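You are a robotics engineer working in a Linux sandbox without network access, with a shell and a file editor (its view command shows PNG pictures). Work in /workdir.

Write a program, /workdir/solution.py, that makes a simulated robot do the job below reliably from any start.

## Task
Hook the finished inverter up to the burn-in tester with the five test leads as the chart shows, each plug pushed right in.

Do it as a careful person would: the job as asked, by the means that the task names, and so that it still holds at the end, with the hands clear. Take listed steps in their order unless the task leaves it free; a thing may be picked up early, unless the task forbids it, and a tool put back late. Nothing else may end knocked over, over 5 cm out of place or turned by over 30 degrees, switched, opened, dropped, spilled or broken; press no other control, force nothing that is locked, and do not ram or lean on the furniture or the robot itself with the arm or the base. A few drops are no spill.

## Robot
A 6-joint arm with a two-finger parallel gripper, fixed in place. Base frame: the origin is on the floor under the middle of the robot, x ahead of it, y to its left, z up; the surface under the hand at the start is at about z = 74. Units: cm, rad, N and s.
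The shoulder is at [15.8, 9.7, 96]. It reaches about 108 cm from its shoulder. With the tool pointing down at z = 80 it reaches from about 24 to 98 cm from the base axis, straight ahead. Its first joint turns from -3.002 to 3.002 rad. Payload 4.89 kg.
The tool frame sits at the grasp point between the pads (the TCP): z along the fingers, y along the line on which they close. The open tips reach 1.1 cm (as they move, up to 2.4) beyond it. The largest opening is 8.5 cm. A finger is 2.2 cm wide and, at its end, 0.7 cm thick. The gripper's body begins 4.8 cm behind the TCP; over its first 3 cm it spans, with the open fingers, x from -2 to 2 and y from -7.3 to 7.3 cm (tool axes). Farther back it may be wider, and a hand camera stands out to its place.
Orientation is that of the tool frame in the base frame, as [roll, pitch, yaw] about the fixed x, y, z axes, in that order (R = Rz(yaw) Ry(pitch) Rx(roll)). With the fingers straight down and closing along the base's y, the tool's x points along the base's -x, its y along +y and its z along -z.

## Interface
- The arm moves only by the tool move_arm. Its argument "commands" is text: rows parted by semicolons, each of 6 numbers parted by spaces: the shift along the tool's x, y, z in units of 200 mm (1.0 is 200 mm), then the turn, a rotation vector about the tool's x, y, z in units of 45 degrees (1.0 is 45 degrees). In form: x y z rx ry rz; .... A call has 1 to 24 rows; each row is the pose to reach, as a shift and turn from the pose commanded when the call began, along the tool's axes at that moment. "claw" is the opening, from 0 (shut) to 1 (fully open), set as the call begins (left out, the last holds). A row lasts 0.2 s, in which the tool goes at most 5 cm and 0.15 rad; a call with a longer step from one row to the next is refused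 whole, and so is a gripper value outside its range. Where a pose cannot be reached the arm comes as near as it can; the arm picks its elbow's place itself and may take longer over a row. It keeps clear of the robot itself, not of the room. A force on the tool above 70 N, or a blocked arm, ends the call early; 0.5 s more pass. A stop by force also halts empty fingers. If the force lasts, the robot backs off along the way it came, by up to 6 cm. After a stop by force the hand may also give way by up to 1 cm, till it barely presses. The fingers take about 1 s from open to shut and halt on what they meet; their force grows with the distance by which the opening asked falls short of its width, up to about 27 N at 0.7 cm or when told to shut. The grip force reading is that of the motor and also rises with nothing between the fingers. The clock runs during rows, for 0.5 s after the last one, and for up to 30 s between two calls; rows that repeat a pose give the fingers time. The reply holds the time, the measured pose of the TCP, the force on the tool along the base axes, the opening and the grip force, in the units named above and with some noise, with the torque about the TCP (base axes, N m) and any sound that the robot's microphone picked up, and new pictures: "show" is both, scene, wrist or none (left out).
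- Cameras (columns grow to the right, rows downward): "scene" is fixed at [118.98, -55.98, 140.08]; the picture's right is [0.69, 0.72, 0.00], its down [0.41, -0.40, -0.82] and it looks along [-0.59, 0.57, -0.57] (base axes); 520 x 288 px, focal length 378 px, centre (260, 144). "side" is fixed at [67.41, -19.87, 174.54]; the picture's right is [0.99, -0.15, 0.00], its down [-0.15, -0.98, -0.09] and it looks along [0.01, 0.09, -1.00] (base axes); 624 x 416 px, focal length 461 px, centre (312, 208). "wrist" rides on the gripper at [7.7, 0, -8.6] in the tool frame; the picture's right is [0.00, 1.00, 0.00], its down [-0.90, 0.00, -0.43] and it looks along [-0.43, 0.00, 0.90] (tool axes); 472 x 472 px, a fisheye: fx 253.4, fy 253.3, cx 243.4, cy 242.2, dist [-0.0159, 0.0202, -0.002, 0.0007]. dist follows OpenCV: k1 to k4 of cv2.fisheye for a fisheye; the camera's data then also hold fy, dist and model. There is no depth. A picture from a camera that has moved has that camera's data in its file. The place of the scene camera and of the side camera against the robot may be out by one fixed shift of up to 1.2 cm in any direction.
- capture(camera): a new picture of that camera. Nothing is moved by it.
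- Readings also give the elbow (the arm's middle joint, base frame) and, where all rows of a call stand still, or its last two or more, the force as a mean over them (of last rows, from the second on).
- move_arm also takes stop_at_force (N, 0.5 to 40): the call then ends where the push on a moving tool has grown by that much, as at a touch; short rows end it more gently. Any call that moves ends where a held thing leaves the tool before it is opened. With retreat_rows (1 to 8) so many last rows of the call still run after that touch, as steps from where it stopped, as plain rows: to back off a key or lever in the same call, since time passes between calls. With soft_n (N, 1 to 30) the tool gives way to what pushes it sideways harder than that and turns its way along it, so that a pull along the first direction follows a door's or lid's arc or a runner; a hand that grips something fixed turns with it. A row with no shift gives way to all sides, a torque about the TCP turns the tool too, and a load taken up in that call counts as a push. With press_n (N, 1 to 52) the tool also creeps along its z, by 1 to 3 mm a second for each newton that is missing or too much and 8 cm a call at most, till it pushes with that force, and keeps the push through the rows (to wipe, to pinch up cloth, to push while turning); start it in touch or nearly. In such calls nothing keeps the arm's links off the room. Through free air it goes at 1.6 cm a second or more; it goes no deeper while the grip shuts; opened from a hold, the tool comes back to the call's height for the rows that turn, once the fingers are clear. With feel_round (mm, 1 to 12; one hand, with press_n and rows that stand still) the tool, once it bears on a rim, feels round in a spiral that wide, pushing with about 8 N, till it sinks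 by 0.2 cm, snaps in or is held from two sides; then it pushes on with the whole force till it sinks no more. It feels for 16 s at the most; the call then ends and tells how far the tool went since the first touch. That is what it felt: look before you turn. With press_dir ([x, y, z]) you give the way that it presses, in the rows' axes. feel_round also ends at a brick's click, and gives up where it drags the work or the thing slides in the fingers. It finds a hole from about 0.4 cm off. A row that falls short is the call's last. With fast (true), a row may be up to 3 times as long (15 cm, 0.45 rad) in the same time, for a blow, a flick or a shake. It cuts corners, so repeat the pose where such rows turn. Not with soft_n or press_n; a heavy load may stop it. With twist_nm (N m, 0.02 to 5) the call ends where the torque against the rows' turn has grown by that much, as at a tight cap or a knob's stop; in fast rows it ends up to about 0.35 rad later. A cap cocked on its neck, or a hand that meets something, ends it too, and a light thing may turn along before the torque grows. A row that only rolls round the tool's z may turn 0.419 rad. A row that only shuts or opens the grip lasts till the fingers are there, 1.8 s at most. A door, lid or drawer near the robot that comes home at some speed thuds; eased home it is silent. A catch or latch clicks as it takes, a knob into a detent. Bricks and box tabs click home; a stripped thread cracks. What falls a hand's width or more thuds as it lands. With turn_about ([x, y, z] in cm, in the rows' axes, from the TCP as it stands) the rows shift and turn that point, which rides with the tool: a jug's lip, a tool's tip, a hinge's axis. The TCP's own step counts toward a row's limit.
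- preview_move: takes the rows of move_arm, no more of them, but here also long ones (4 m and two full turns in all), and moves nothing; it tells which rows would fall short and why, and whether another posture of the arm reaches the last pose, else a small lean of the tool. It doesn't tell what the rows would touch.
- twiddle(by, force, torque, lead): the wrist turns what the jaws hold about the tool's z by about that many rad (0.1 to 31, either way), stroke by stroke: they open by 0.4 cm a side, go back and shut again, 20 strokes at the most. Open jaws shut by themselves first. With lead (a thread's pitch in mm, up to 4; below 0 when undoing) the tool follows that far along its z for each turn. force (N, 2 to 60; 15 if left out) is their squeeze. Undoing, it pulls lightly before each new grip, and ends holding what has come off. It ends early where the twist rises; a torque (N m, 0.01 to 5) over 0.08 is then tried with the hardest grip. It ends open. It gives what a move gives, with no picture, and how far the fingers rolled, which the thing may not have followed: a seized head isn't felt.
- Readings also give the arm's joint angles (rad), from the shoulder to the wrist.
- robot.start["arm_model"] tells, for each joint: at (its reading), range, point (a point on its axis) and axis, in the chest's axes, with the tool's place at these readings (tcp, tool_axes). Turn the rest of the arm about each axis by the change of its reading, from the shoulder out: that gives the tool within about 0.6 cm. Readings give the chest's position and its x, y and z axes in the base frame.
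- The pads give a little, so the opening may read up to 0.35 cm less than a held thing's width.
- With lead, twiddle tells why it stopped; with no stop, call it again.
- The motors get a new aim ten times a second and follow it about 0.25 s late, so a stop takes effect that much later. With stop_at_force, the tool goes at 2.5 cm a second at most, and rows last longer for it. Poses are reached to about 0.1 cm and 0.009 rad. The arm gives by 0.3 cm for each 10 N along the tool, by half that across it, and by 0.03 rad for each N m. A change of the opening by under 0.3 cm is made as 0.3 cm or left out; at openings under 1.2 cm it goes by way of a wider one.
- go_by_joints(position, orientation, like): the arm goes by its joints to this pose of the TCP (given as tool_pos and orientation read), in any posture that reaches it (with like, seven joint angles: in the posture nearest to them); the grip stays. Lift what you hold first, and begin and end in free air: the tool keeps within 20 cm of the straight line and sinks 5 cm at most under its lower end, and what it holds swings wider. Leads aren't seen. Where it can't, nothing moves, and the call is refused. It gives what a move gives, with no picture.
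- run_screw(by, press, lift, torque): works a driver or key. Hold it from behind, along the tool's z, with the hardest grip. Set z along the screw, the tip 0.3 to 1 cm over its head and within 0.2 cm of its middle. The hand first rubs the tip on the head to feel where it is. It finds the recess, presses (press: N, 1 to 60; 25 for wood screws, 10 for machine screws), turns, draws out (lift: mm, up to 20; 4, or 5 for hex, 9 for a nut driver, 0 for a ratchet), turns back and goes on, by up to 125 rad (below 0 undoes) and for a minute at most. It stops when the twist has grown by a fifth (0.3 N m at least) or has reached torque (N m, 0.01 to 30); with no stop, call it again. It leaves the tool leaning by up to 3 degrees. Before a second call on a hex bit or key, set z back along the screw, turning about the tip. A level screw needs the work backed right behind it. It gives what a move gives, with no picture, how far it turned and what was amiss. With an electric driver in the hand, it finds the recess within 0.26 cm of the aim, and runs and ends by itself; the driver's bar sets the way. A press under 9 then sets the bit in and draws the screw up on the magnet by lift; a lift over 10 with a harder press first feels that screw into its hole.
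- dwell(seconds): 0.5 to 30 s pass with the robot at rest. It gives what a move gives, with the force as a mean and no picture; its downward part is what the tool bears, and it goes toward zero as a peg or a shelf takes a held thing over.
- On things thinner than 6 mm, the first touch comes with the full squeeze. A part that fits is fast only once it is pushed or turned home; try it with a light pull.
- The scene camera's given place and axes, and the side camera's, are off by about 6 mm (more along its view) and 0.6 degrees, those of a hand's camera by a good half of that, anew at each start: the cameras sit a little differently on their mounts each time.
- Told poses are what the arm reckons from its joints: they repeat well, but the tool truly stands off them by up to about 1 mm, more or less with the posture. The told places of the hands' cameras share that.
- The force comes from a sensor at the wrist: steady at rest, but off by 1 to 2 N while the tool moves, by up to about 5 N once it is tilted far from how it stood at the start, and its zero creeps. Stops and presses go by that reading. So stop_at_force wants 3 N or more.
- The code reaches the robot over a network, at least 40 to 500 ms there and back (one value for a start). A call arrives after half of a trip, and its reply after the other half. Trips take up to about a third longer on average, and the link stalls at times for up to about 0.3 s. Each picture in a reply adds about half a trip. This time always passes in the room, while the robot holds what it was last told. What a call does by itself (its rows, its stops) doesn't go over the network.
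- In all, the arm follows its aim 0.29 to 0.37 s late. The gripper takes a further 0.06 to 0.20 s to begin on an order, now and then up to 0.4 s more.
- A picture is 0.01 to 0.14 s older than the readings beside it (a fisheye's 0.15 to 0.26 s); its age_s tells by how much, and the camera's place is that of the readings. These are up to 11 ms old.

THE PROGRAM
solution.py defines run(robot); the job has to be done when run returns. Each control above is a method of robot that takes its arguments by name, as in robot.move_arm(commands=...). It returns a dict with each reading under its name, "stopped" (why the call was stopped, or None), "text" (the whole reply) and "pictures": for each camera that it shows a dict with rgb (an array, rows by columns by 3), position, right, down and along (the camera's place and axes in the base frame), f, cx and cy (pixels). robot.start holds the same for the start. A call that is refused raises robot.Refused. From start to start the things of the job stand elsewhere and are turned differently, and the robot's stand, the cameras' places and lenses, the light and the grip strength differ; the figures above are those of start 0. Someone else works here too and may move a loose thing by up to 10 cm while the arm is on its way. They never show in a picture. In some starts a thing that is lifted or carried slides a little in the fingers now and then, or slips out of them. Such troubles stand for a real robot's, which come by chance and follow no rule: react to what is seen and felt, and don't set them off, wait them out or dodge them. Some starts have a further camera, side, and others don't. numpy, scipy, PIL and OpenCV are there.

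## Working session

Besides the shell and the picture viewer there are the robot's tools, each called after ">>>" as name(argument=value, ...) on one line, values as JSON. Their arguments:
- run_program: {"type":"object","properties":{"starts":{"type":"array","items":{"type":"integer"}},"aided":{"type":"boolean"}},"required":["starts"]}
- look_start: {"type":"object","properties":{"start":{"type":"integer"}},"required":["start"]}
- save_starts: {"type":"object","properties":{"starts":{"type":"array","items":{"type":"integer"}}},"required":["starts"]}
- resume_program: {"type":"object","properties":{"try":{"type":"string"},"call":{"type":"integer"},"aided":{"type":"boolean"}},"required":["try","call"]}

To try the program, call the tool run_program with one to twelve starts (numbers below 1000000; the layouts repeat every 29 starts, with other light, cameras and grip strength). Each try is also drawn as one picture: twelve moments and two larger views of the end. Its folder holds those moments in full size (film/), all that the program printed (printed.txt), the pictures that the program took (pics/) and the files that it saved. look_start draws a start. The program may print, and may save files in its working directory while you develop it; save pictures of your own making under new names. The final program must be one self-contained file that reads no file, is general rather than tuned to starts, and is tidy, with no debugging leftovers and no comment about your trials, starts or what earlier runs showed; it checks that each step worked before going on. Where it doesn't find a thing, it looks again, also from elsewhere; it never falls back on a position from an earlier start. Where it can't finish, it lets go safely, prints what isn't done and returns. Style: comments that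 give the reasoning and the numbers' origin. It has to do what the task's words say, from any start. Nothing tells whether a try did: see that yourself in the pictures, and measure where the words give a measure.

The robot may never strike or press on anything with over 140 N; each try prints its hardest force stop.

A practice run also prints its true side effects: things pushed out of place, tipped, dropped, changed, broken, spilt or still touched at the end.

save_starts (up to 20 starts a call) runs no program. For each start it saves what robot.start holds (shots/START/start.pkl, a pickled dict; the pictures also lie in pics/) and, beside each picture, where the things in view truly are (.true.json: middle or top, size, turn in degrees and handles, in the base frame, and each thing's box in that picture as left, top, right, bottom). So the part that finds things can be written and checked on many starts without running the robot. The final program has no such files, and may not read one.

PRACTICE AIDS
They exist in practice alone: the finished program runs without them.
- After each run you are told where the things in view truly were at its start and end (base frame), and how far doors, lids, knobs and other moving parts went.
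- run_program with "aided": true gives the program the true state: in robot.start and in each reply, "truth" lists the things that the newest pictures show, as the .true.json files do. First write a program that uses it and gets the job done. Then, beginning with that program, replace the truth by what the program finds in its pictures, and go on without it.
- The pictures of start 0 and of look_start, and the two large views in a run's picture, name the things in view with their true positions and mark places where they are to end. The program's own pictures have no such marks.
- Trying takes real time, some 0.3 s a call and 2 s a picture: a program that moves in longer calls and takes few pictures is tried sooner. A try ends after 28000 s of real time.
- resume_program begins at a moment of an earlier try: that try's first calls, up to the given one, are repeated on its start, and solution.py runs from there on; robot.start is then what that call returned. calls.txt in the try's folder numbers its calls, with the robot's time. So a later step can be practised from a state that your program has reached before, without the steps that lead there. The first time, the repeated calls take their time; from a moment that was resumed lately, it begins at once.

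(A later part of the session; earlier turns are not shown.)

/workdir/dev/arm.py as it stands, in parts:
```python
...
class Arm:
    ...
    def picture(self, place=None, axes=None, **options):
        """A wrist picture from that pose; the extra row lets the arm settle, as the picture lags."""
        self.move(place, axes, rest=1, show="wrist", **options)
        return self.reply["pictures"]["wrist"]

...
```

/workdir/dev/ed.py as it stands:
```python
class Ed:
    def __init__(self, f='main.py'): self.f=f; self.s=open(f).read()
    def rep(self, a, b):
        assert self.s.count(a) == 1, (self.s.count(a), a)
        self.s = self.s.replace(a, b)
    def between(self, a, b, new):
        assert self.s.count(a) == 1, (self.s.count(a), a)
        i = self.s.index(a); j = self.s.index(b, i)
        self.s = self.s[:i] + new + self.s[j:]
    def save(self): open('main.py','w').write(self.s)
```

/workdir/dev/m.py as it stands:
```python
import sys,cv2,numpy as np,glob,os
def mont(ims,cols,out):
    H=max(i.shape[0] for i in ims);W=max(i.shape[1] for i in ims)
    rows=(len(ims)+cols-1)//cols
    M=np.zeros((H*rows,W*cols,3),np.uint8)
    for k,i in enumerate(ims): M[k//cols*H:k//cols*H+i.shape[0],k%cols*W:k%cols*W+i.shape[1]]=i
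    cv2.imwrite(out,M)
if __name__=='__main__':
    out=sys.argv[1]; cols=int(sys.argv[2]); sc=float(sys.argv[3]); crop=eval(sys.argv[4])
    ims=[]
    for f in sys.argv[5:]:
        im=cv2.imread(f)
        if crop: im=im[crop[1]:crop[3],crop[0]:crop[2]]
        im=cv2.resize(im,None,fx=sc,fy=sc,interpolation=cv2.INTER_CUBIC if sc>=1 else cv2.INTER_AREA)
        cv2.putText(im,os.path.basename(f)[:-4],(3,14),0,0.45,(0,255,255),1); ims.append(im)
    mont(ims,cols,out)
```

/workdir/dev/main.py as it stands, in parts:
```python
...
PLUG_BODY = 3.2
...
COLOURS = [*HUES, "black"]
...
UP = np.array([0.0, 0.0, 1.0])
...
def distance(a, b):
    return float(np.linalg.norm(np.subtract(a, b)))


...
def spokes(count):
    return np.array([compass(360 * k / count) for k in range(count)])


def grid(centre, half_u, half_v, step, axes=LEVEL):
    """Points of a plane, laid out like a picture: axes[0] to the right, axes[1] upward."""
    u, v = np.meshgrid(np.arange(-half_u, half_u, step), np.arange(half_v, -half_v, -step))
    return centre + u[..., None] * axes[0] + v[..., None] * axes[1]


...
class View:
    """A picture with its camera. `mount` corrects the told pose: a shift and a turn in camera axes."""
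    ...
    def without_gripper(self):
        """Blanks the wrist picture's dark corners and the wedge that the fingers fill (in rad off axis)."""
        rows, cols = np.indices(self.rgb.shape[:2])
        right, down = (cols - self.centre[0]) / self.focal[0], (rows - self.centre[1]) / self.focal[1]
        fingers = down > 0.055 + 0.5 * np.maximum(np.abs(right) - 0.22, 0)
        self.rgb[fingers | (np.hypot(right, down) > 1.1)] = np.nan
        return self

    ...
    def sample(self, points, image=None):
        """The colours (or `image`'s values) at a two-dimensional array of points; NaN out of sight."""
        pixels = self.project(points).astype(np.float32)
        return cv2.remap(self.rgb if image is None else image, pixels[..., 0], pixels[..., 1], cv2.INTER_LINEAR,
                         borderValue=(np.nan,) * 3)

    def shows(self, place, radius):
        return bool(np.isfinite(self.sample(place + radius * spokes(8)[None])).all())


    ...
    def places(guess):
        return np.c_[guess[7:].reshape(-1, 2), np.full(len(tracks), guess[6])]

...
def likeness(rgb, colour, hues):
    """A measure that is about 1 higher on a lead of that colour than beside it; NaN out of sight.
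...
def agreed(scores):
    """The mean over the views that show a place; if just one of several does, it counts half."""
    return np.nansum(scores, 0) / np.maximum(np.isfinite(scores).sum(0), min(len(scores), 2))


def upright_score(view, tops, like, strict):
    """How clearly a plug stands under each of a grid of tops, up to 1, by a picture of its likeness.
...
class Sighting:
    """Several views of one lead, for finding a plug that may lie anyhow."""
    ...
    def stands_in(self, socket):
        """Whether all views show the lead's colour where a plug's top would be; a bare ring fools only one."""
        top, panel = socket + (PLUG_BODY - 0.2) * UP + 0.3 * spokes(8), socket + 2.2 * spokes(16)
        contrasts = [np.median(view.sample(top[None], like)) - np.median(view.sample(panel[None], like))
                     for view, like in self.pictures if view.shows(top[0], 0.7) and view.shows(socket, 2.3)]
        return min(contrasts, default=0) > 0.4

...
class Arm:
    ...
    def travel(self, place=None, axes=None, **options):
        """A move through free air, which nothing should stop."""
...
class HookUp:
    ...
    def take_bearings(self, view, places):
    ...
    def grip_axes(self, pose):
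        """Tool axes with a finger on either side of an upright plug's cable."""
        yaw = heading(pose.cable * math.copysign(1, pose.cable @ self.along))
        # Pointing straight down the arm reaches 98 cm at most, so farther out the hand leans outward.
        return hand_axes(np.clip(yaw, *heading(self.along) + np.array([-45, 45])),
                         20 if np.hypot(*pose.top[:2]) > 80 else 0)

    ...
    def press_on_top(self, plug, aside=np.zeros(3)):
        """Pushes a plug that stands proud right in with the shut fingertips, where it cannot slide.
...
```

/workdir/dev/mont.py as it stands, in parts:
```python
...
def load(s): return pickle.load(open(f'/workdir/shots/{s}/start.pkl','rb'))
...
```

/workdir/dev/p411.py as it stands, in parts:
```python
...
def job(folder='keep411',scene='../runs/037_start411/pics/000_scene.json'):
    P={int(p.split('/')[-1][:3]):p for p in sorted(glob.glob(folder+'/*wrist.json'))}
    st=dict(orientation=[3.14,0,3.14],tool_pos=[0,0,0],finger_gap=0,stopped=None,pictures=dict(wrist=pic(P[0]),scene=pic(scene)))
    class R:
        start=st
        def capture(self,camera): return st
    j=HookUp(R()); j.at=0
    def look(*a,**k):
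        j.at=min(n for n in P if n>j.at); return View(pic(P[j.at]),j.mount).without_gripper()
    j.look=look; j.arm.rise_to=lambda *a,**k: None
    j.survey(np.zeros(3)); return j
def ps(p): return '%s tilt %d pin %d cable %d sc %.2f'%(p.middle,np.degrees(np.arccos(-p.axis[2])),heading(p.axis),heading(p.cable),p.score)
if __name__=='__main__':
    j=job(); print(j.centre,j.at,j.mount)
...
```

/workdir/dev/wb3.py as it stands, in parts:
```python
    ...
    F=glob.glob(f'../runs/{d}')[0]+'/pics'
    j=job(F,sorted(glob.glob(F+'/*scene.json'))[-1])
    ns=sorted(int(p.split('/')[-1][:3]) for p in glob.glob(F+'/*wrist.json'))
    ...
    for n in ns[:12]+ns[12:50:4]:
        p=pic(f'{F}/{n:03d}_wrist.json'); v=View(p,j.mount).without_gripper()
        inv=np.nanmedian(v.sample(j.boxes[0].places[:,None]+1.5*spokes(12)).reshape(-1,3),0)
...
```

```bash
cd /workdir/dev && python - <<'EOF'
from ed import Ed
e=Ed()
e.rep('''    """A picture with its camera. `mount` corrects the told pose: a shift and a turn in camera axes."""

    def __init__(self, picture, mount):
        self.rgb = picture["rgb"].astype(np.float32)
''','''    """A picture with its camera.

    `mount` corrects the told pose by a shift and a turn in camera axes; `cast` is how the camera shows grey.
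    """

    def __init__(self, picture, mount, cast=1.0):
        self.rgb = (picture["rgb"] / cast).astype(np.float32)
''')
e.rep('''    Shade and gloss leave the hue alone, so it is compared with `hues`, taken from the socket rings
    in the same light. Black has no hue; it is just darker than all that is round it.
''','''    With the colour cast taken out, shade and gloss leave the hue alone, so it is compared with `hues`,
    taken from the socket rings. Black has no hue; it is just darker than all that is round it.
''')
e.rep('''        self.mount = np.zeros(6)
        self.centre = np.array([65.0''','''        self.mount = np.zeros(6)
        self.cast = np.ones(3)
        self.centre = np.array([65.0''')
e.rep('''View(self.arm.reply["pictures"]["wrist"], self.mount).without_gripper()''','''View(self.arm.reply["pictures"]["wrist"], self.mount, self.cast).without_gripper()''')
e.rep('''                if len(places) >= 2 * len(COLOURS):
                    return self.take_bearings(view, places)
''','''                if len(places) >= 2 * len(COLOURS):
                    self.cast *= colour_cast(view, places)
                    return self.take_bearings(view, places)
''')
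e.rep('''def follow_rings(views, centre):
''','''def colour_cast(view, places):
    """The tint of the inverter's top, a neutral grey: the ground round the five darkest of the sockets' places."""
    grounds = np.nanmedian(view.sample(places[:, None] + 1.5 * spokes(16)), 1)
    grey = np.median(sorted(grounds, key=sum)[:len(COLOURS)], 0)
    return grey / grey.mean()


def follow_rings(views, centre):
''')
e.rep('''        self.arm.snapped = False
        self.arm.travel([*(seated + aside)[:2], self.carry_z], axes, claw=0, rest=4)
''','''        plug.home = self.arm.snapped = False
        self.arm.travel([*(seated + aside)[:2], self.carry_z], axes, claw=0, rest=4)
''')
e.rep('''            for plug in ends:
                plug.home = plug.home and Sighting(views, colour, self.hues).stands_in(plug.socket)
''','''            for plug in ends:
                if plug.home and not Sighting(views, colour, self.hues).stands_in(plug.socket):
                    with contextlib.suppress(Setback):      # a touch settles it, and harms no plug that is in
                        self.press_on_top(plug)
''')
e.save()
EOF
sed -i 's/return View(pic(P\[j.at\]),j.mount).without_gripper()/return View(pic(P[j.at]),j.mount,j.cast).without_gripper()/' p411.py
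cat > wb4.py <<'EOF'
from p411 import *
import p411,sys
from multiprocessing import Pool
G=np.array(eval(sys.argv[1])); KS=sys.argv[2:]
_pic=p411.pic
def pic(p):
    d=_pic(p); d['rgb']=np.clip(d['rgb']*G,0,255).astype(np.uint8); return d
p411.pic=pic
def one(d):
    F=d+'/pics'
    try: j=job(F,sorted(glob.glob(F+'/*scene.json'))[-1])
    except Exception as e: return d+' FAIL '+repr(e)
    ns=sorted(int(p.split('/')[-1][:3]) for p in glob.glob(F+'/*wrist.json'))
    if len(j.leads)<5: return d+' only '+str(list(j.leads))
    def V(n): return View(pic(f'{F}/{n:03d}_wrist.json'),j.mount,j.cast).without_gripper()
    vs=[V(n) for n in ns[9:50]]
    s=f'{d[-3:]} cast {j.cast} brown {j.hues["brown"]:.0f} rack'
    for c in COLOURS:
        m=[]
        for p in j.leads[c]:
            ax=j.grip_axes(p.rack); want=np.r_[(p.rack.top-2*ax[:,0])[:2],j.carry_z]+ax@[7.7,0,-9.6]
            v=min(vs,key=lambda v:distance(v.told_place,want))
            sc=upright_score(v,grid(p.rack.top,1.5,1.5,0.25),likeness(v.rgb,c,j.hues),False)
            m.append(ndimage.gaussian_filter(agreed([sc]),0.7).max())
        s+=f' {min(m):.2f}'
    s+=' stands'
    views=[V(n) for n in ((216,217,218,219,220,222) if d.endswith('463') else ns[-6:])]
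    for c in COLOURS:
        S=Sighting(views,c,j.hues); m=[]
        for p in j.leads[c]:
            top, panel = p.socket + (PLUG_BODY - 0.2) * UP + 0.3 * spokes(8), p.socket + 2.2 * spokes(16)
            m+=[np.median(view.sample(top[None], like)) - np.median(view.sample(panel[None], like)) for view,like in S.pictures if view.shows(top[0], 0.7) and view.shows(p.socket, 2.3)]
        s+=f' {min(m):.2f}'
    return s
if __name__=='__main__':
    ds=sorted(sum((glob.glob(f'../runs/{k}*') for k in KS),[]))
    with Pool(2) as P: print('\n'.join(P.map(one,ds)))
EOF
time OMP_NUM_THREADS=1 python wb4.py "[1,1,1]" 044 051 053 2>&1 | tail -40
```

```text
420 cast [0.95 0.99 1.05] brown 22 rack 0.73 0.70 0.67 0.71 0.89 stands 0.98 0.92 0.99 1.00 2.05
421 cast [0.94 1.   1.06] brown 22 rack 0.77 0.72 0.69 0.71 0.91 stands 0.99 0.90 0.99 0.99 1.95
422 cast [1. 1. 1.] brown 24 rack 0.77 0.69 0.66 0.72 0.90 stands 0.97 0.85 1.00 1.00 2.00
423 cast [1.02 0.98 1.01] brown 23 rack 0.81 0.72 0.65 0.69 0.92 stands 1.00 0.75 0.99 0.99 1.82
424 cast [1.03 0.98 0.99] brown 24 rack 0.75 0.53 0.63 0.71 0.94 stands 0.97 0.76 0.99 1.00 1.85
425 cast [1.03 0.99 0.98] brown 23 rack 0.74 0.73 0.67 0.75 0.92 stands 0.98 0.87 1.00 1.00 1.92
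426 cast [0.95 1.   1.05] brown 23 rack 0.70 0.71 0.67 0.69 0.89 stands 0.98 0.91 1.00 1.00 1.93
427 cast [0.94 1.01 1.06] brown 21 rack 0.80 0.74 0.69 0.78 0.93 stands 0.98 0.87 0.99 1.00 1.87
428 cast [0.99 1.   1.01] brown 23 rack 0.78 0.71 0.65 0.76 0.93 stands 0.98 0.88 1.00 0.99 1.83
429 cast [1.02 0.98 1.  ] brown 23 rack 0.73 0.69 0.60 0.69 0.91 stands 0.98 0.77 0.98 0.99 1.82
430 cast [0.96 0.99 1.05] brown 22 rack 0.75 0.72 0.70 0.71 0.93 stands 0.99 0.90 1.00 1.00 1.90
431 cast [0.96 1.   1.04] brown 22 rack 0.73 0.74 0.64 0.75 0.91 stands 0.99 0.87 1.00 1.00 2.00
440 cast [1. 1. 1.] brown 21 rack 0.73 0.71 0.67 0.73 0.87 stands 1.00 0.82 1.00 0.99 1.81
441 cast [1.01 1.01 0.99] brown 23 rack 0.75 0.62 0.62 0.67 0.86 stands 0.98 0.76 0.99 0.99 2.00
442 cast [0.97 0.99 1.03] brown 25 rack 0.78 0.55 0.64 0.70 0.90 stands 0.98 0.72 0.99 1.00 1.95
443 cast [0.99 1.   1.01] brown 23 rack 0.79 0.69 0.67 0.72 0.88 stands 0.95 0.87 1.00 1.00 1.95
444 cast [0.99 0.99 1.02] brown 22 rack 0.73 0.73 0.66 0.70 0.92 stands 0.99 0.89 1.00 1.00 1.94
445 cast [1.   0.98 1.02] brown 22 rack 0.73 0.76 0.65 0.73 0.90 stands 0.99 0.88 1.00 0.99 1.83
446 cast [0.97 1.01 1.02] brown 22 rack 0.75 0.74 0.63 0.70 0.94 stands 0.99 0.94 1.00 1.00 1.88
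447 cast [1.01 0.99 1.  ] brown 23 rack 0.72 0.69 0.68 0.74 0.87 stands 0.97 0.83 0.99 1.00 2.00
448 cast [0.98 0.99 1.03] brown 22 rack 0.80 0.75 0.70 0.69 0.92 stands 0.99 0.84 1.00 0.97 2.00
449 cast [1.01 0.99 1.  ] brown 23 rack 0.76 0.68 0.65 0.70 0.90 stands 1.00 0.91 1.00 1.00 2.06
450 cast [0.99 0.99 1.03] brown 22 rack 0.72 0.71 0.67 0.79 0.87 stands 0.98 0.90 1.00 0.99 1.99
451 cast [1.   0.99 1.02] brown 22 rack 0.75 0.77 0.71 0.75 0.89 stands 1.00 0.87 1.00 1.00 1.98
452 cast [0.94 0.99 1.06] brown 23 rack 0.78 0.65 0.66 0.78 0.92 stands 0.97 0.71 0.99 0.99 1.84
453 cast [1. 1. 1.] brown 22 rack 0.73 0.76 0.58 0.69 0.88 stands 0.99 0.90 0.99 1.00 1.91
454 cast [1.   0.99 1.01] brown 23 rack 0.80 0.77 0.63 0.73 0.88 stands 0.98 0.88 1.00 1.00 1.98
455 cast [0.99 1.01 1.01] brown 23 rack 0.75 0.68 0.69 0.70 0.89 stands 0.98 0.90 1.00 1.00 2.07
456 cast [1.01 1.   0.99] brown 24 rack 0.73 0.73 0.61 0.70 0.93 stands 0.98 0.86 0.99 1.00 1.83
457 cast [1.   0.99 1.01] brown 23 rack 0.71 0.68 0.64 0.70 0.89 stands 0.98 0.92 0.99 1.00 2.00
458 cast [1.   0.98 1.01] brown 22 rack 0.74 0.67 0.62 0.69 0.87 stands 0.99 0.82 1.00 1.00 1.85
459 cast [0.97 0.99 1.04] brown 22 rack 0.71 0.74 0.65 0.72 0.89 stands 0.99 0.85 1.00 1.00 1.97
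460 cast [1. 1. 1.] brown 22 rack 0.77 0.70 0.65 0.72 0.92 stands 0.99 0.71 1.00 0.99 1.92
461 cast [1.02 1.   0.99] brown 22 rack 0.71 0.73 0.62 0.70 0.93 stands 0.99 0.94 1.00 0.99 1.89
462 cast [1.05 0.99 0.96] brown 23 rack 0.78 0.72 0.63 0.68 0.91 stands 0.98 0.81 1.00 0.99 1.98
463 cast [0.96 0.95 1.09] brown 21 rack 0.73 0.68 0.65 0.69 0.91 stands 0.98 0.74 0.99 0.99 1.91
real	1m28.945s
user	2m30.519s
sys	0m3.618s
```

>>> save_starts(starts=[600,601,602,603,604,605,606,607,608,609,610,611,612,613,614,615,616,617,618,619])

```text
shots/600: start.pkl, pics/000_scene.true.json, pics/000_wrist.true.json, pics/000_side.true.json
shots/601: start.pkl, pics/000_scene.true.json, pics/000_wrist.true.json, pics/000_side.true.json
shots/602: start.pkl, pics/000_scene.true.json, pics/000_wrist.true.json, pics/000_side.true.json
shots/603: start.pkl, pics/000_scene.true.json, pics/000_wrist.true.json, pics/000_side.true.json
shots/604: start.pkl, pics/000_scene.true.json, pics/000_wrist.true.json, pics/000_side.true.json
shots/605: start.pkl, pics/000_scene.true.json, pics/000_wrist.true.json, pics/000_side.true.json
shots/606: start.pkl, pics/000_scene.true.json, pics/000_wrist.true.json, pics/000_side.true.json
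shots/607: start.pkl, pics/000_scene.true.json, pics/000_wrist.true.json, pics/000_side.true.json
shots/608: start.pkl, pics/000_scene.true.json, pics/000_wrist.true.json, pics/000_side.true.json
shots/609: start.pkl, pics/000_scene.true.json, pics/000_wrist.true.json, pics/000_side.true.json
shots/610: start.pkl, pics/000_scene.true.json, pics/000_wrist.true.json, pics/000_side.true.json
shots/611: start.pkl, pics/000_scene.true.json, pics/000_wrist.true.json, pics/000_side.true.json
shots/612: start.pkl, pics/000_scene.true.json, pics/000_wrist.true.json, pics/000_side.true.json
shots/613: start.pkl, pics/000_scene.true.json, pics/000_wrist.true.json, pics/000_side.true.json
shots/614: start.pkl, pics/000_scene.true.json, pics/000_wrist.true.json, pics/000_side.true.json
shots/615: start.pkl, pics/000_scene.true.json, pics/000_wrist.true.json, pics/000_side.true.json
shots/616: start.pkl, pics/000_scene.true.json, pics/000_wrist.true.json, pics/000_side.true.json
shots/617: start.pkl, pics/000_scene.true.json, pics/000_wrist.true.json, pics/000_side.true.json
shots/618: start.pkl, pics/000_scene.true.json, pics/000_wrist.true.json, pics/000_side.true.json
shots/619: start.pkl, pics/000_scene.true.json, pics/000_wrist.true.json, pics/000_side.true.json
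```

>>> save_starts(starts=[620,621,622,623,624,625,626,627,628,629,630,631,632,633,634,635,636,637,638,639])

```text
shots/620: start.pkl, pics/000_scene.true.json, pics/000_wrist.true.json, pics/000_side.true.json
shots/621: start.pkl, pics/000_scene.true.json, pics/000_wrist.true.json, pics/000_side.true.json
shots/622: start.pkl, pics/000_scene.true.json, pics/000_wrist.true.json, pics/000_side.true.json
shots/623: start.pkl, pics/000_scene.true.json, pics/000_wrist.true.json, pics/000_side.true.json
shots/624: start.pkl, pics/000_scene.true.json, pics/000_wrist.true.json, pics/000_side.true.json
shots/625: start.pkl, pics/000_scene.true.json, pics/000_wrist.true.json, pics/000_side.true.json
shots/626: start.pkl, pics/000_scene.true.json, pics/000_wrist.true.json, pics/000_side.true.json
shots/627: start.pkl, pics/000_scene.true.json, pics/000_wrist.true.json, pics/000_side.true.json
shots/628: start.pkl, pics/000_scene.true.json, pics/000_wrist.true.json, pics/000_side.true.json
shots/629: start.pkl, pics/000_scene.true.json, pics/000_wrist.true.json, pics/000_side.true.json
shots/630: start.pkl, pics/000_scene.true.json, pics/000_wrist.true.json, pics/000_side.true.json
shots/631: start.pkl, pics/000_scene.true.json, pics/000_wrist.true.json, pics/000_side.true.json
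shots/632: start.pkl, pics/000_scene.true.json, pics/000_wrist.true.json, pics/000_side.true.json
shots/633: start.pkl, pics/000_scene.true.json, pics/000_wrist.true.json, pics/000_side.true.json
shots/634: start.pkl, pics/000_scene.true.json, pics/000_wrist.true.json, pics/000_side.true.json
shots/635: start.pkl, pics/000_scene.true.json, pics/000_wrist.true.json, pics/000_side.true.json
shots/636: start.pkl, pics/000_scene.true.json, pics/000_wrist.true.json, pics/000_side.true.json
shots/637: start.pkl, pics/000_scene.true.json, pics/000_wrist.true.json, pics/000_side.true.json
shots/638: start.pkl, pics/000_scene.true.json, pics/000_wrist.true.json, pics/000_side.true.json
shots/639: start.pkl, pics/000_scene.true.json, pics/000_wrist.true.json, pics/000_side.true.json
```

>>> save_starts(starts=[640,641,642,643,644,645,646,647,648,649,650,651,652,653,654,655,656,657,658,659])

```text
shots/640: start.pkl, pics/000_scene.true.json, pics/000_wrist.true.json, pics/000_side.true.json
shots/641: start.pkl, pics/000_scene.true.json, pics/000_wrist.true.json, pics/000_side.true.json
shots/642: start.pkl, pics/000_scene.true.json, pics/000_wrist.true.json, pics/000_side.true.json
shots/643: start.pkl, pics/000_scene.true.json, pics/000_wrist.true.json, pics/000_side.true.json
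shots/644: start.pkl, pics/000_scene.true.json, pics/000_wrist.true.json, pics/000_side.true.json
shots/645: start.pkl, pics/000_scene.true.json, pics/000_wrist.true.json, pics/000_side.true.json
shots/646: start.pkl, pics/000_scene.true.json, pics/000_wrist.true.json, pics/000_side.true.json
shots/647: start.pkl, pics/000_scene.true.json, pics/000_wrist.true.json, pics/000_side.true.json
shots/648: start.pkl, pics/000_scene.true.json, pics/000_wrist.true.json, pics/000_side.true.json
shots/649: start.pkl, pics/000_scene.true.json, pics/000_wrist.true.json, pics/000_side.true.json
shots/650: start.pkl, pics/000_scene.true.json, pics/000_wrist.true.json, pics/000_side.true.json
shots/651: start.pkl, pics/000_scene.true.json, pics/000_wrist.true.json, pics/000_side.true.json
shots/652: start.pkl, pics/000_scene.true.json, pics/000_wrist.true.json, pics/000_side.true.json
shots/653: start.pkl, pics/000_scene.true.json, pics/000_wrist.true.json, pics/000_side.true.json
shots/654: start.pkl, pics/000_scene.true.json, pics/000_wrist.true.json, pics/000_side.true.json
shots/655: start.pkl, pics/000_scene.true.json, pics/000_wrist.true.json, pics/000_side.true.json
shots/656: start.pkl, pics/000_scene.true.json, pics/000_wrist.true.json, pics/000_side.true.json
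shots/657: start.pkl, pics/000_scene.true.json, pics/000_wrist.true.json, pics/000_side.true.json
shots/658: start.pkl, pics/000_scene.true.json, pics/000_wrist.true.json, pics/000_side.true.json
shots/659: start.pkl, pics/000_scene.true.json, pics/000_wrist.true.json, pics/000_side.true.json
```

>>> save_starts(starts=[660,661,662,663,664,665,666,667,668,669,670,671,672,673,674,675,676,677,678,679])

```text
shots/660: start.pkl, pics/000_scene.true.json, pics/000_wrist.true.json, pics/000_side.true.json
shots/661: start.pkl, pics/000_scene.true.json, pics/000_wrist.true.json, pics/000_side.true.json
shots/662: start.pkl, pics/000_scene.true.json, pics/000_wrist.true.json, pics/000_side.true.json
shots/663: start.pkl, pics/000_scene.true.json, pics/000_wrist.true.json, pics/000_side.true.json
shots/664: start.pkl, pics/000_scene.true.json, pics/000_wrist.true.json, pics/000_side.true.json
shots/665: start.pkl, pics/000_scene.true.json, pics/000_wrist.true.json, pics/000_side.true.json
shots/666: start.pkl, pics/000_scene.true.json, pics/000_wrist.true.json, pics/000_side.true.json
shots/667: start.pkl, pics/000_scene.true.json, pics/000_wrist.true.json, pics/000_side.true.json
shots/668: start.pkl, pics/000_scene.true.json, pics/000_wrist.true.json, pics/000_side.true.json
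shots/669: start.pkl, pics/000_scene.true.json, pics/000_wrist.true.json, pics/000_side.true.json
shots/670: start.pkl, pics/000_scene.true.json, pics/000_wrist.true.json, pics/000_side.true.json
shots/671: start.pkl, pics/000_scene.true.json, pics/000_wrist.true.json, pics/000_side.true.json
shots/672: start.pkl, pics/000_scene.true.json, pics/000_wrist.true.json, pics/000_side.true.json
shots/673: start.pkl, pics/000_scene.true.json, pics/000_wrist.true.json, pics/000_side.true.json
shots/674: start.pkl, pics/000_scene.true.json, pics/000_wrist.true.json, pics/000_side.true.json
shots/675: start.pkl, pics/000_scene.true.json, pics/000_wrist.true.json, pics/000_side.true.json
shots/676: start.pkl, pics/000_scene.true.json, pics/000_wrist.true.json, pics/000_side.true.json
shots/677: start.pkl, pics/000_scene.true.json, pics/000_wrist.true.json, pics/000_side.true.json
shots/678: start.pkl, pics/000_scene.true.json, pics/000_wrist.true.json, pics/000_side.true.json
shots/679: start.pkl, pics/000_scene.true.json, pics/000_wrist.true.json, pics/000_side.true.json
```

>>> save_starts(starts=[680,681,682,683,684,685,686,687,688,689,690,691,692,693,694,695,696,697,698,699])

```text
shots/680: start.pkl, pics/000_scene.true.json, pics/000_wrist.true.json, pics/000_side.true.json
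shots/681: start.pkl, pics/000_scene.true.json, pics/000_wrist.true.json, pics/000_side.true.json
shots/682: start.pkl, pics/000_scene.true.json, pics/000_wrist.true.json, pics/000_side.true.json
shots/683: start.pkl, pics/000_scene.true.json, pics/000_wrist.true.json, pics/000_side.true.json
shots/684: start.pkl, pics/000_scene.true.json, pics/000_wrist.true.json, pics/000_side.true.json
shots/685: start.pkl, pics/000_scene.true.json, pics/000_wrist.true.json, pics/000_side.true.json
shots/686: start.pkl, pics/000_scene.true.json, pics/000_wrist.true.json, pics/000_side.true.json
shots/687: start.pkl, pics/000_scene.true.json, pics/000_wrist.true.json, pics/000_side.true.json
shots/688: start.pkl, pics/000_scene.true.json, pics/000_wrist.true.json, pics/000_side.true.json
shots/689: start.pkl, pics/000_scene.true.json, pics/000_wrist.true.json, pics/000_side.true.json
shots/690: start.pkl, pics/000_scene.true.json, pics/000_wrist.true.json, pics/000_side.true.json
shots/691: start.pkl, pics/000_scene.true.json, pics/000_wrist.true.json, pics/000_side.true.json
shots/692: start.pkl, pics/000_scene.true.json, pics/000_wrist.true.json, pics/000_side.true.json
shots/693: start.pkl, pics/000_scene.true.json, pics/000_wrist.true.json, pics/000_side.true.json
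shots/694: start.pkl, pics/000_scene.true.json, pics/000_wrist.true.json, pics/000_side.true.json
shots/695: start.pkl, pics/000_scene.true.json, pics/000_wrist.true.json, pics/000_side.true.json
shots/696: start.pkl, pics/000_scene.true.json, pics/000_wrist.true.json, pics/000_side.true.json
shots/697: start.pkl, pics/000_scene.true.json, pics/000_wrist.true.json, pics/000_side.true.json
shots/698: start.pkl, pics/000_scene.true.json, pics/000_wrist.true.json, pics/000_side.true.json
shots/699: start.pkl, pics/000_scene.true.json, pics/000_wrist.true.json, pics/000_side.true.json
```

>>> save_starts(starts=[700,701,702,703,704,705,706,707,708,709,710,711,712,713,714,715,716,717,718,719])

```text
shots/700: start.pkl, pics/000_scene.true.json, pics/000_wrist.true.json, pics/000_side.true.json
shots/701: start.pkl, pics/000_scene.true.json, pics/000_wrist.true.json, pics/000_side.true.json
shots/702: start.pkl, pics/000_scene.true.json, pics/000_wrist.true.json, pics/000_side.true.json
shots/703: start.pkl, pics/000_scene.true.json, pics/000_wrist.true.json, pics/000_side.true.json
shots/704: start.pkl, pics/000_scene.true.json, pics/000_wrist.true.json, pics/000_side.true.json
shots/705: start.pkl, pics/000_scene.true.json, pics/000_wrist.true.json, pics/000_side.true.json
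shots/706: start.pkl, pics/000_scene.true.json, pics/000_wrist.true.json, pics/000_side.true.json
shots/707: start.pkl, pics/000_scene.true.json, pics/000_wrist.true.json, pics/000_side.true.json
shots/708: start.pkl, pics/000_scene.true.json, pics/000_wrist.true.json, pics/000_side.true.json
shots/709: start.pkl, pics/000_scene.true.json, pics/000_wrist.true.json, pics/000_side.true.json
shots/710: start.pkl, pics/000_scene.true.json, pics/000_wrist.true.json, pics/000_side.true.json
shots/711: start.pkl, pics/000_scene.true.json, pics/000_wrist.true.json, pics/000_side.true.json
shots/712: start.pkl, pics/000_scene.true.json, pics/000_wrist.true.json, pics/000_side.true.json
shots/713: start.pkl, pics/000_scene.true.json, pics/000_wrist.true.json, pics/000_side.true.json
shots/714: start.pkl, pics/000_scene.true.json, pics/000_wrist.true.json, pics/000_side.true.json
shots/715: start.pkl, pics/000_scene.true.json, pics/000_wrist.true.json, pics/000_side.true.json
shots/716: start.pkl, pics/000_scene.true.json, pics/000_wrist.true.json, pics/000_side.true.json
shots/717: start.pkl, pics/000_scene.true.json, pics/000_wrist.true.json, pics/000_side.true.json
shots/718: start.pkl, pics/000_scene.true.json, pics/000_wrist.true.json, pics/000_side.true.json
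shots/719: start.pkl, pics/000_scene.true.json, pics/000_wrist.true.json, pics/000_side.true.json
```

>>> save_starts(starts=[720,721,722,723,724,725,726,727,728,729,730,731,732,733,734,735,736,737,738,739])

```text
shots/720: start.pkl, pics/000_scene.true.json, pics/000_wrist.true.json, pics/000_side.true.json
shots/721: start.pkl, pics/000_scene.true.json, pics/000_wrist.true.json, pics/000_side.true.json
shots/722: start.pkl, pics/000_scene.true.json, pics/000_wrist.true.json, pics/000_side.true.json
shots/723: start.pkl, pics/000_scene.true.json, pics/000_wrist.true.json, pics/000_side.true.json
shots/724: start.pkl, pics/000_scene.true.json, pics/000_wrist.true.json, pics/000_side.true.json
shots/725: start.pkl, pics/000_scene.true.json, pics/000_wrist.true.json, pics/000_side.true.json
shots/726: start.pkl, pics/000_scene.true.json, pics/000_wrist.true.json, pics/000_side.true.json
shots/727: start.pkl, pics/000_scene.true.json, pics/000_wrist.true.json, pics/000_side.true.json
shots/728: start.pkl, pics/000_scene.true.json, pics/000_wrist.true.json, pics/000_side.true.json
shots/729: start.pkl, pics/000_scene.true.json, pics/000_wrist.true.json, pics/000_side.true.json
shots/730: start.pkl, pics/000_scene.true.json, pics/000_wrist.true.json, pics/000_side.true.json
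shots/731: start.pkl, pics/000_scene.true.json, pics/000_wrist.true.json, pics/000_side.true.json
shots/732: start.pkl, pics/000_scene.true.json, pics/000_wrist.true.json, pics/000_side.true.json
shots/733: start.pkl, pics/000_scene.true.json, pics/000_wrist.true.json, pics/000_side.true.json
shots/734: start.pkl, pics/000_scene.true.json, pics/000_wrist.true.json, pics/000_side.true.json
shots/735: start.pkl, pics/000_scene.true.json, pics/000_wrist.true.json, pics/000_side.true.json
shots/736: start.pkl, pics/000_scene.true.json, pics/000_wrist.true.json, pics/000_side.true.json
shots/737: start.pkl, pics/000_scene.true.json, pics/000_wrist.true.json, pics/000_side.true.json
shots/738: start.pkl, pics/000_scene.true.json, pics/000_wrist.true.json, pics/000_side.true.json
shots/739: start.pkl, pics/000_scene.true.json, pics/000_wrist.true.json, pics/000_side.true.json
```

>>> save_starts(starts=[740,741,742,743,744,745,746,747,748,749,750,751,752,753,754,755,756,757,758,759])

```text
shots/740: start.pkl, pics/000_scene.true.json, pics/000_wrist.true.json, pics/000_side.true.json
shots/741: start.pkl, pics/000_scene.true.json, pics/000_wrist.true.json, pics/000_side.true.json
shots/742: start.pkl, pics/000_scene.true.json, pics/000_wrist.true.json, pics/000_side.true.json
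shots/743: start.pkl, pics/000_scene.true.json, pics/000_wrist.true.json, pics/000_side.true.json
shots/744: start.pkl, pics/000_scene.true.json, pics/000_wrist.true.json, pics/000_side.true.json
shots/745: start.pkl, pics/000_scene.true.json, pics/000_wrist.true.json, pics/000_side.true.json
shots/746: start.pkl, pics/000_scene.true.json, pics/000_wrist.true.json, pics/000_side.true.json
shots/747: start.pkl, pics/000_scene.true.json, pics/000_wrist.true.json, pics/000_side.true.json
shots/748: start.pkl, pics/000_scene.true.json, pics/000_wrist.true.json, pics/000_side.true.json
shots/749: start.pkl, pics/000_scene.true.json, pics/000_wrist.true.json, pics/000_side.true.json
shots/750: start.pkl, pics/000_scene.true.json, pics/000_wrist.true.json, pics/000_side.true.json
shots/751: start.pkl, pics/000_scene.true.json, pics/000_wrist.true.json, pics/000_side.true.json
shots/752: start.pkl, pics/000_scene.true.json, pics/000_wrist.true.json, pics/000_side.true.json
shots/753: start.pkl, pics/000_scene.true.json, pics/000_wrist.true.json, pics/000_side.true.json
shots/754: start.pkl, pics/000_scene.true.json, pics/000_wrist.true.json, pics/000_side.true.json
shots/755: start.pkl, pics/000_scene.true.json, pics/000_wrist.true.json, pics/000_side.true.json
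shots/756: start.pkl, pics/000_scene.true.json, pics/000_wrist.true.json, pics/000_side.true.json
shots/757: start.pkl, pics/000_scene.true.json, pics/000_wrist.true.json, pics/000_side.true.json
shots/758: start.pkl, pics/000_scene.true.json, pics/000_wrist.true.json, pics/000_side.true.json
shots/759: start.pkl, pics/000_scene.true.json, pics/000_wrist.true.json, pics/000_side.true.json
```

```bash
cd /workdir/dev && cat > cams.py <<'EOF'
import glob,cv2,numpy as np,json
np.set_printoptions(precision=2,suppress=True,linewidth=200)
fs=sorted(glob.glob('../shots/[67]??/pics/000_wrist.png'))+glob.glob('../runs/05[13]*/pics/000_wrist.png')
R={}
for f in fs:
    im=cv2.imread(f)[:,:,::-1].astype(np.float32); d=json.load(open(f[:-3]+'json'))
    H,W=im.shape[:2]
    grip=im[int(H*.87):H-7,int(W*.32):int(W*.7)]
    g=grip.reshape(-1,3).mean(0)
    top=im[20:H//2,W//5:4*W//5]; y=top.mean(-1)
    hp=np.abs(y-cv2.GaussianBlur(y,(0,0),1.5))
    c=top[...,0]-top[...,2]; hc=np.abs(c-cv2.GaussianBlur(c,(0,0),3))
    gr=lambda a: np.hypot(*np.gradient(a))
    sharp=np.percentile(gr(y),99)/np.percentile(gr(cv2.GaussianBlur(y,(0,0),1.5)),99)
    R[f.split('/')[2][-3:]]=[g[0]/g[1],g[2]/g[1],g[0]*g[2]/g[1]**2,y.mean(),(top.min(-1)>250).mean(),np.percentile(hp,30),np.percentile(hc,30),sharp,d['f'],W]
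K=list(R); A=np.array([R[k] for k in K])
for i,n in enumerate('r/g b/g magenta bright clipped noise cnoise sharp f W'.split()):
    o=np.argsort(A[:,i]); print(n,'median %.2f'%np.median(A[:,i]),' low',[(K[k],round(float(A[k,i]),2)) for k in o[:5]],' high',[(K[k],round(float(A[k,i]),2)) for k in o[-5:]])
EOF
python cams.py
```

```text
r/g median 1.02  low [('608', 0.88), ('670', 0.9), ('452', 0.92), ('632', 0.93), ('674', 0.93)]  high [('619', 1.15), ('658', 1.16), ('749', 1.16), ('657', 1.16), ('708', 1.17)]
b/g median 0.98  low [('708', 0.82), ('702', 0.85), ('643', 0.86), ('658', 0.87), ('600', 0.87)]  high [('725', 1.08), ('452', 1.09), ('690', 1.09), ('620', 1.1), ('463', 1.23)]
magenta median 1.01  low [('674', 0.89), ('702', 0.91), ('669', 0.92), ('446', 0.92), ('721', 0.93)]  high [('725', 1.1), ('445', 1.1), ('700', 1.1), ('682', 1.1), ('463', 1.35)]
bright median 109.07  low [('708', 68.8), ('643', 77.26), ('644', 83.5), ('664', 84.05), ('675', 84.09)]  high [('639', 157.99), ('681', 160.68), ('621', 162.97), ('668', 163.45), ('660', 251.43)]
clipped median 0.00  low [('600', 0.0), ('602', 0.0), ('603', 0.0), ('604', 0.0), ('607', 0.0)]  high [('447', 0.09), ('733', 0.1), ('646', 0.1), ('621', 0.18), ('660', 0.93)]
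noise median 0.56  low [('606', 0.28), ('660', 0.3), ('446', 0.3), ('731', 0.31), ('643', 0.31)]  high [('688', 1.01), ('647', 1.05), ('628', 1.06), ('726', 1.17), ('668', 1.23)]
cnoise median 0.43  low [('660', 0.08), ('618', 0.25), ('606', 0.25), ('462', 0.26), ('612', 0.27)]  high [('688', 0.74), ('726', 0.75), ('628', 0.76), ('452', 0.77), ('668', 0.88)]
sharp median 1.82  low [('749', 1.34), ('616', 1.4), ('716', 1.41), ('719', 1.41), ('457', 1.43)]  high [('745', 2.52), ('652', 2.52), ('726', 2.56), ('702', 2.8), ('686', 2.83)]
f median 253.40  low [('600', 253.4), ('601', 253.4), ('602', 253.4), ('603', 253.4), ('604', 253.4)]  high [('445', 253.4), ('461', 253.4), ('451', 253.4), ('454', 253.4), ('455', 253.4)]
W median 472.00  low [('600', 472.0), ('601', 472.0), ('602', 472.0), ('603', 472.0), ('604', 472.0)]  high [('445', 472.0), ('461', 472.0), ('451', 472.0), ('454', 472.0), ('455', 472.0)]
```

```bash
cd /workdir/dev && python - <<'EOF'
import cv2
from m import mont
ims=[]
for s in (660,621,708,643,668,749,686,608):
    im=cv2.imread(f'../shots/{s}/pics/000_wrist.png'); im=cv2.resize(im,None,fx=.8,fy=.8,interpolation=cv2.INTER_AREA); cv2.putText(im,str(s),(3,14),0,0.5,(0,255,255),1); ims.append(im)
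mont(ims,4,'../view/a.png')
EOF
python - <<'EOF'
import glob,cv2,numpy as np
for cam in ('scene','side'):
    R={}
    for f in sorted(glob.glob(f'/workdir/shots/[67]??/pics/000_{cam}.png')):
        im=cv2.imread(f)[:,:,::-1].astype(float); g=im.reshape(-1,3).mean(0)
        R[f.split('/')[3]]=[g.mean(),g[0]/g[1],g[2]/g[1]]
    K=list(R); A=np.array(list(R.values()))
    for i,n in enumerate(['bright','r/g','b/g']):
        o=np.argsort(A[:,i]); print(cam,n,'median %.2f'%np.median(A[:,i]),' low',[(K[k],round(float(A[k,i]),2)) for k in o[:4]],' high',[(K[k],round(float(A[k,i]),2)) for k in o[-4:]])
EOF
```

```text
scene bright median 117.54  low [('734', 76.85), ('605', 82.39), ('637', 91.85), ('646', 97.08)]  high [('662', 136.35), ('699', 136.55), ('708', 137.83), ('695', 142.93)]
scene r/g median 0.98  low [('660', 0.88), ('670', 0.89), ('683', 0.92), ('632', 0.92)]  high [('618', 1.06), ('651', 1.06), ('677', 1.06), ('715', 1.07)]
scene b/g median 0.97  low [('686', 0.89), ('704', 0.89), ('668', 0.9), ('674', 0.9)]  high [('690', 1.03), ('706', 1.04), ('620', 1.04), ('622', 1.05)]
side bright median 116.38  low [('618', 85.91), ('737', 91.73), ('612', 92.47), ('627', 92.74)]  high [('640', 139.73), ('603', 144.53), ('718', 149.28), ('667', 150.67)]
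side r/g median 0.98  low [('620', 0.88), ('614', 0.88), ('722', 0.89), ('710', 0.89)]  high [('644', 1.06), ('716', 1.07), ('613', 1.08), ('612', 1.11)]
side b/g median 0.97  low [('678', 0.88), ('618', 0.89), ('612', 0.89), ('665', 0.9)]  high [('725', 1.04), ('744', 1.04), ('722', 1.04), ('620', 1.06)]
```

View /workdir/view/a.png

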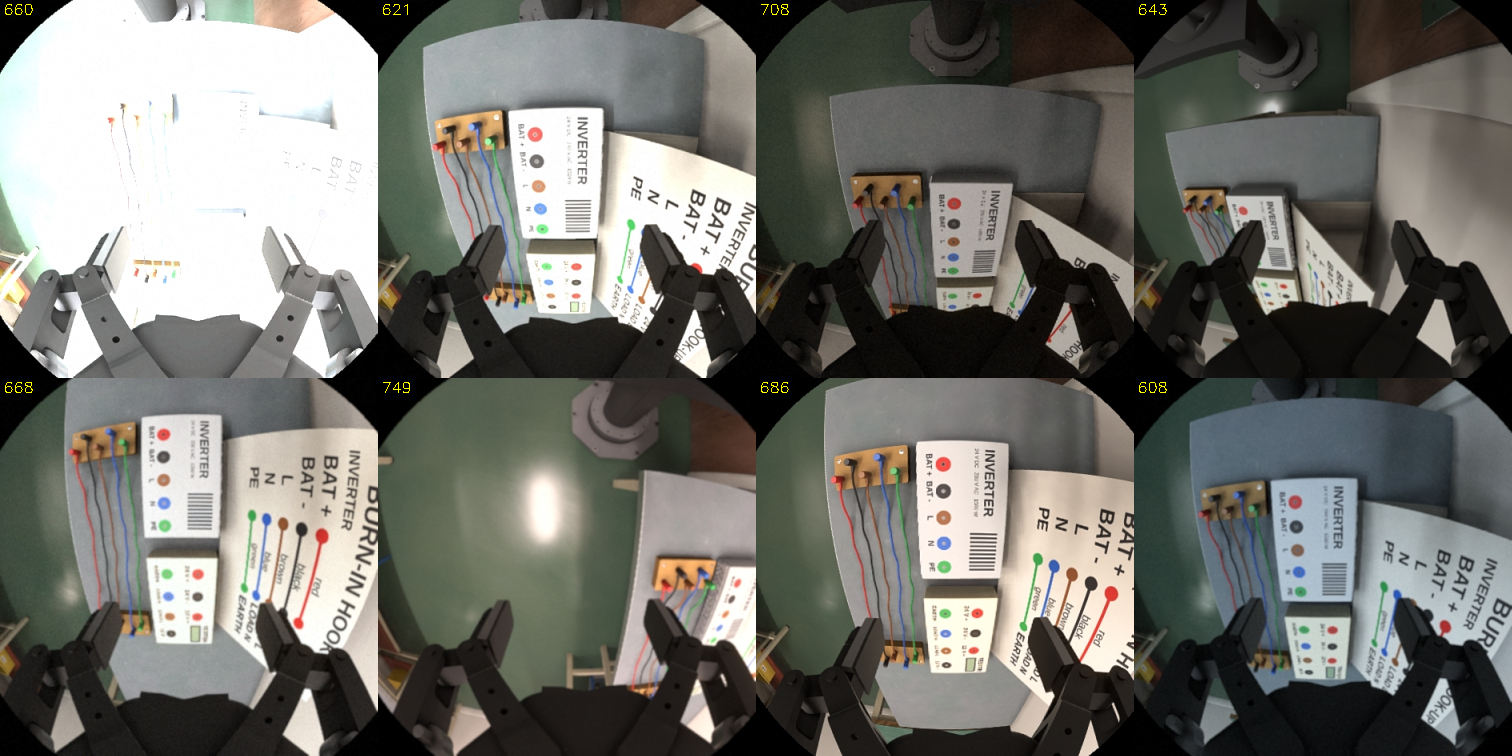

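```bash
cd /workdir && awk 'length>120' dev/main.py; cp dev/main.py dev/main_v10.py; cp dev/main.py solution.py
```

```text
(no output)
```

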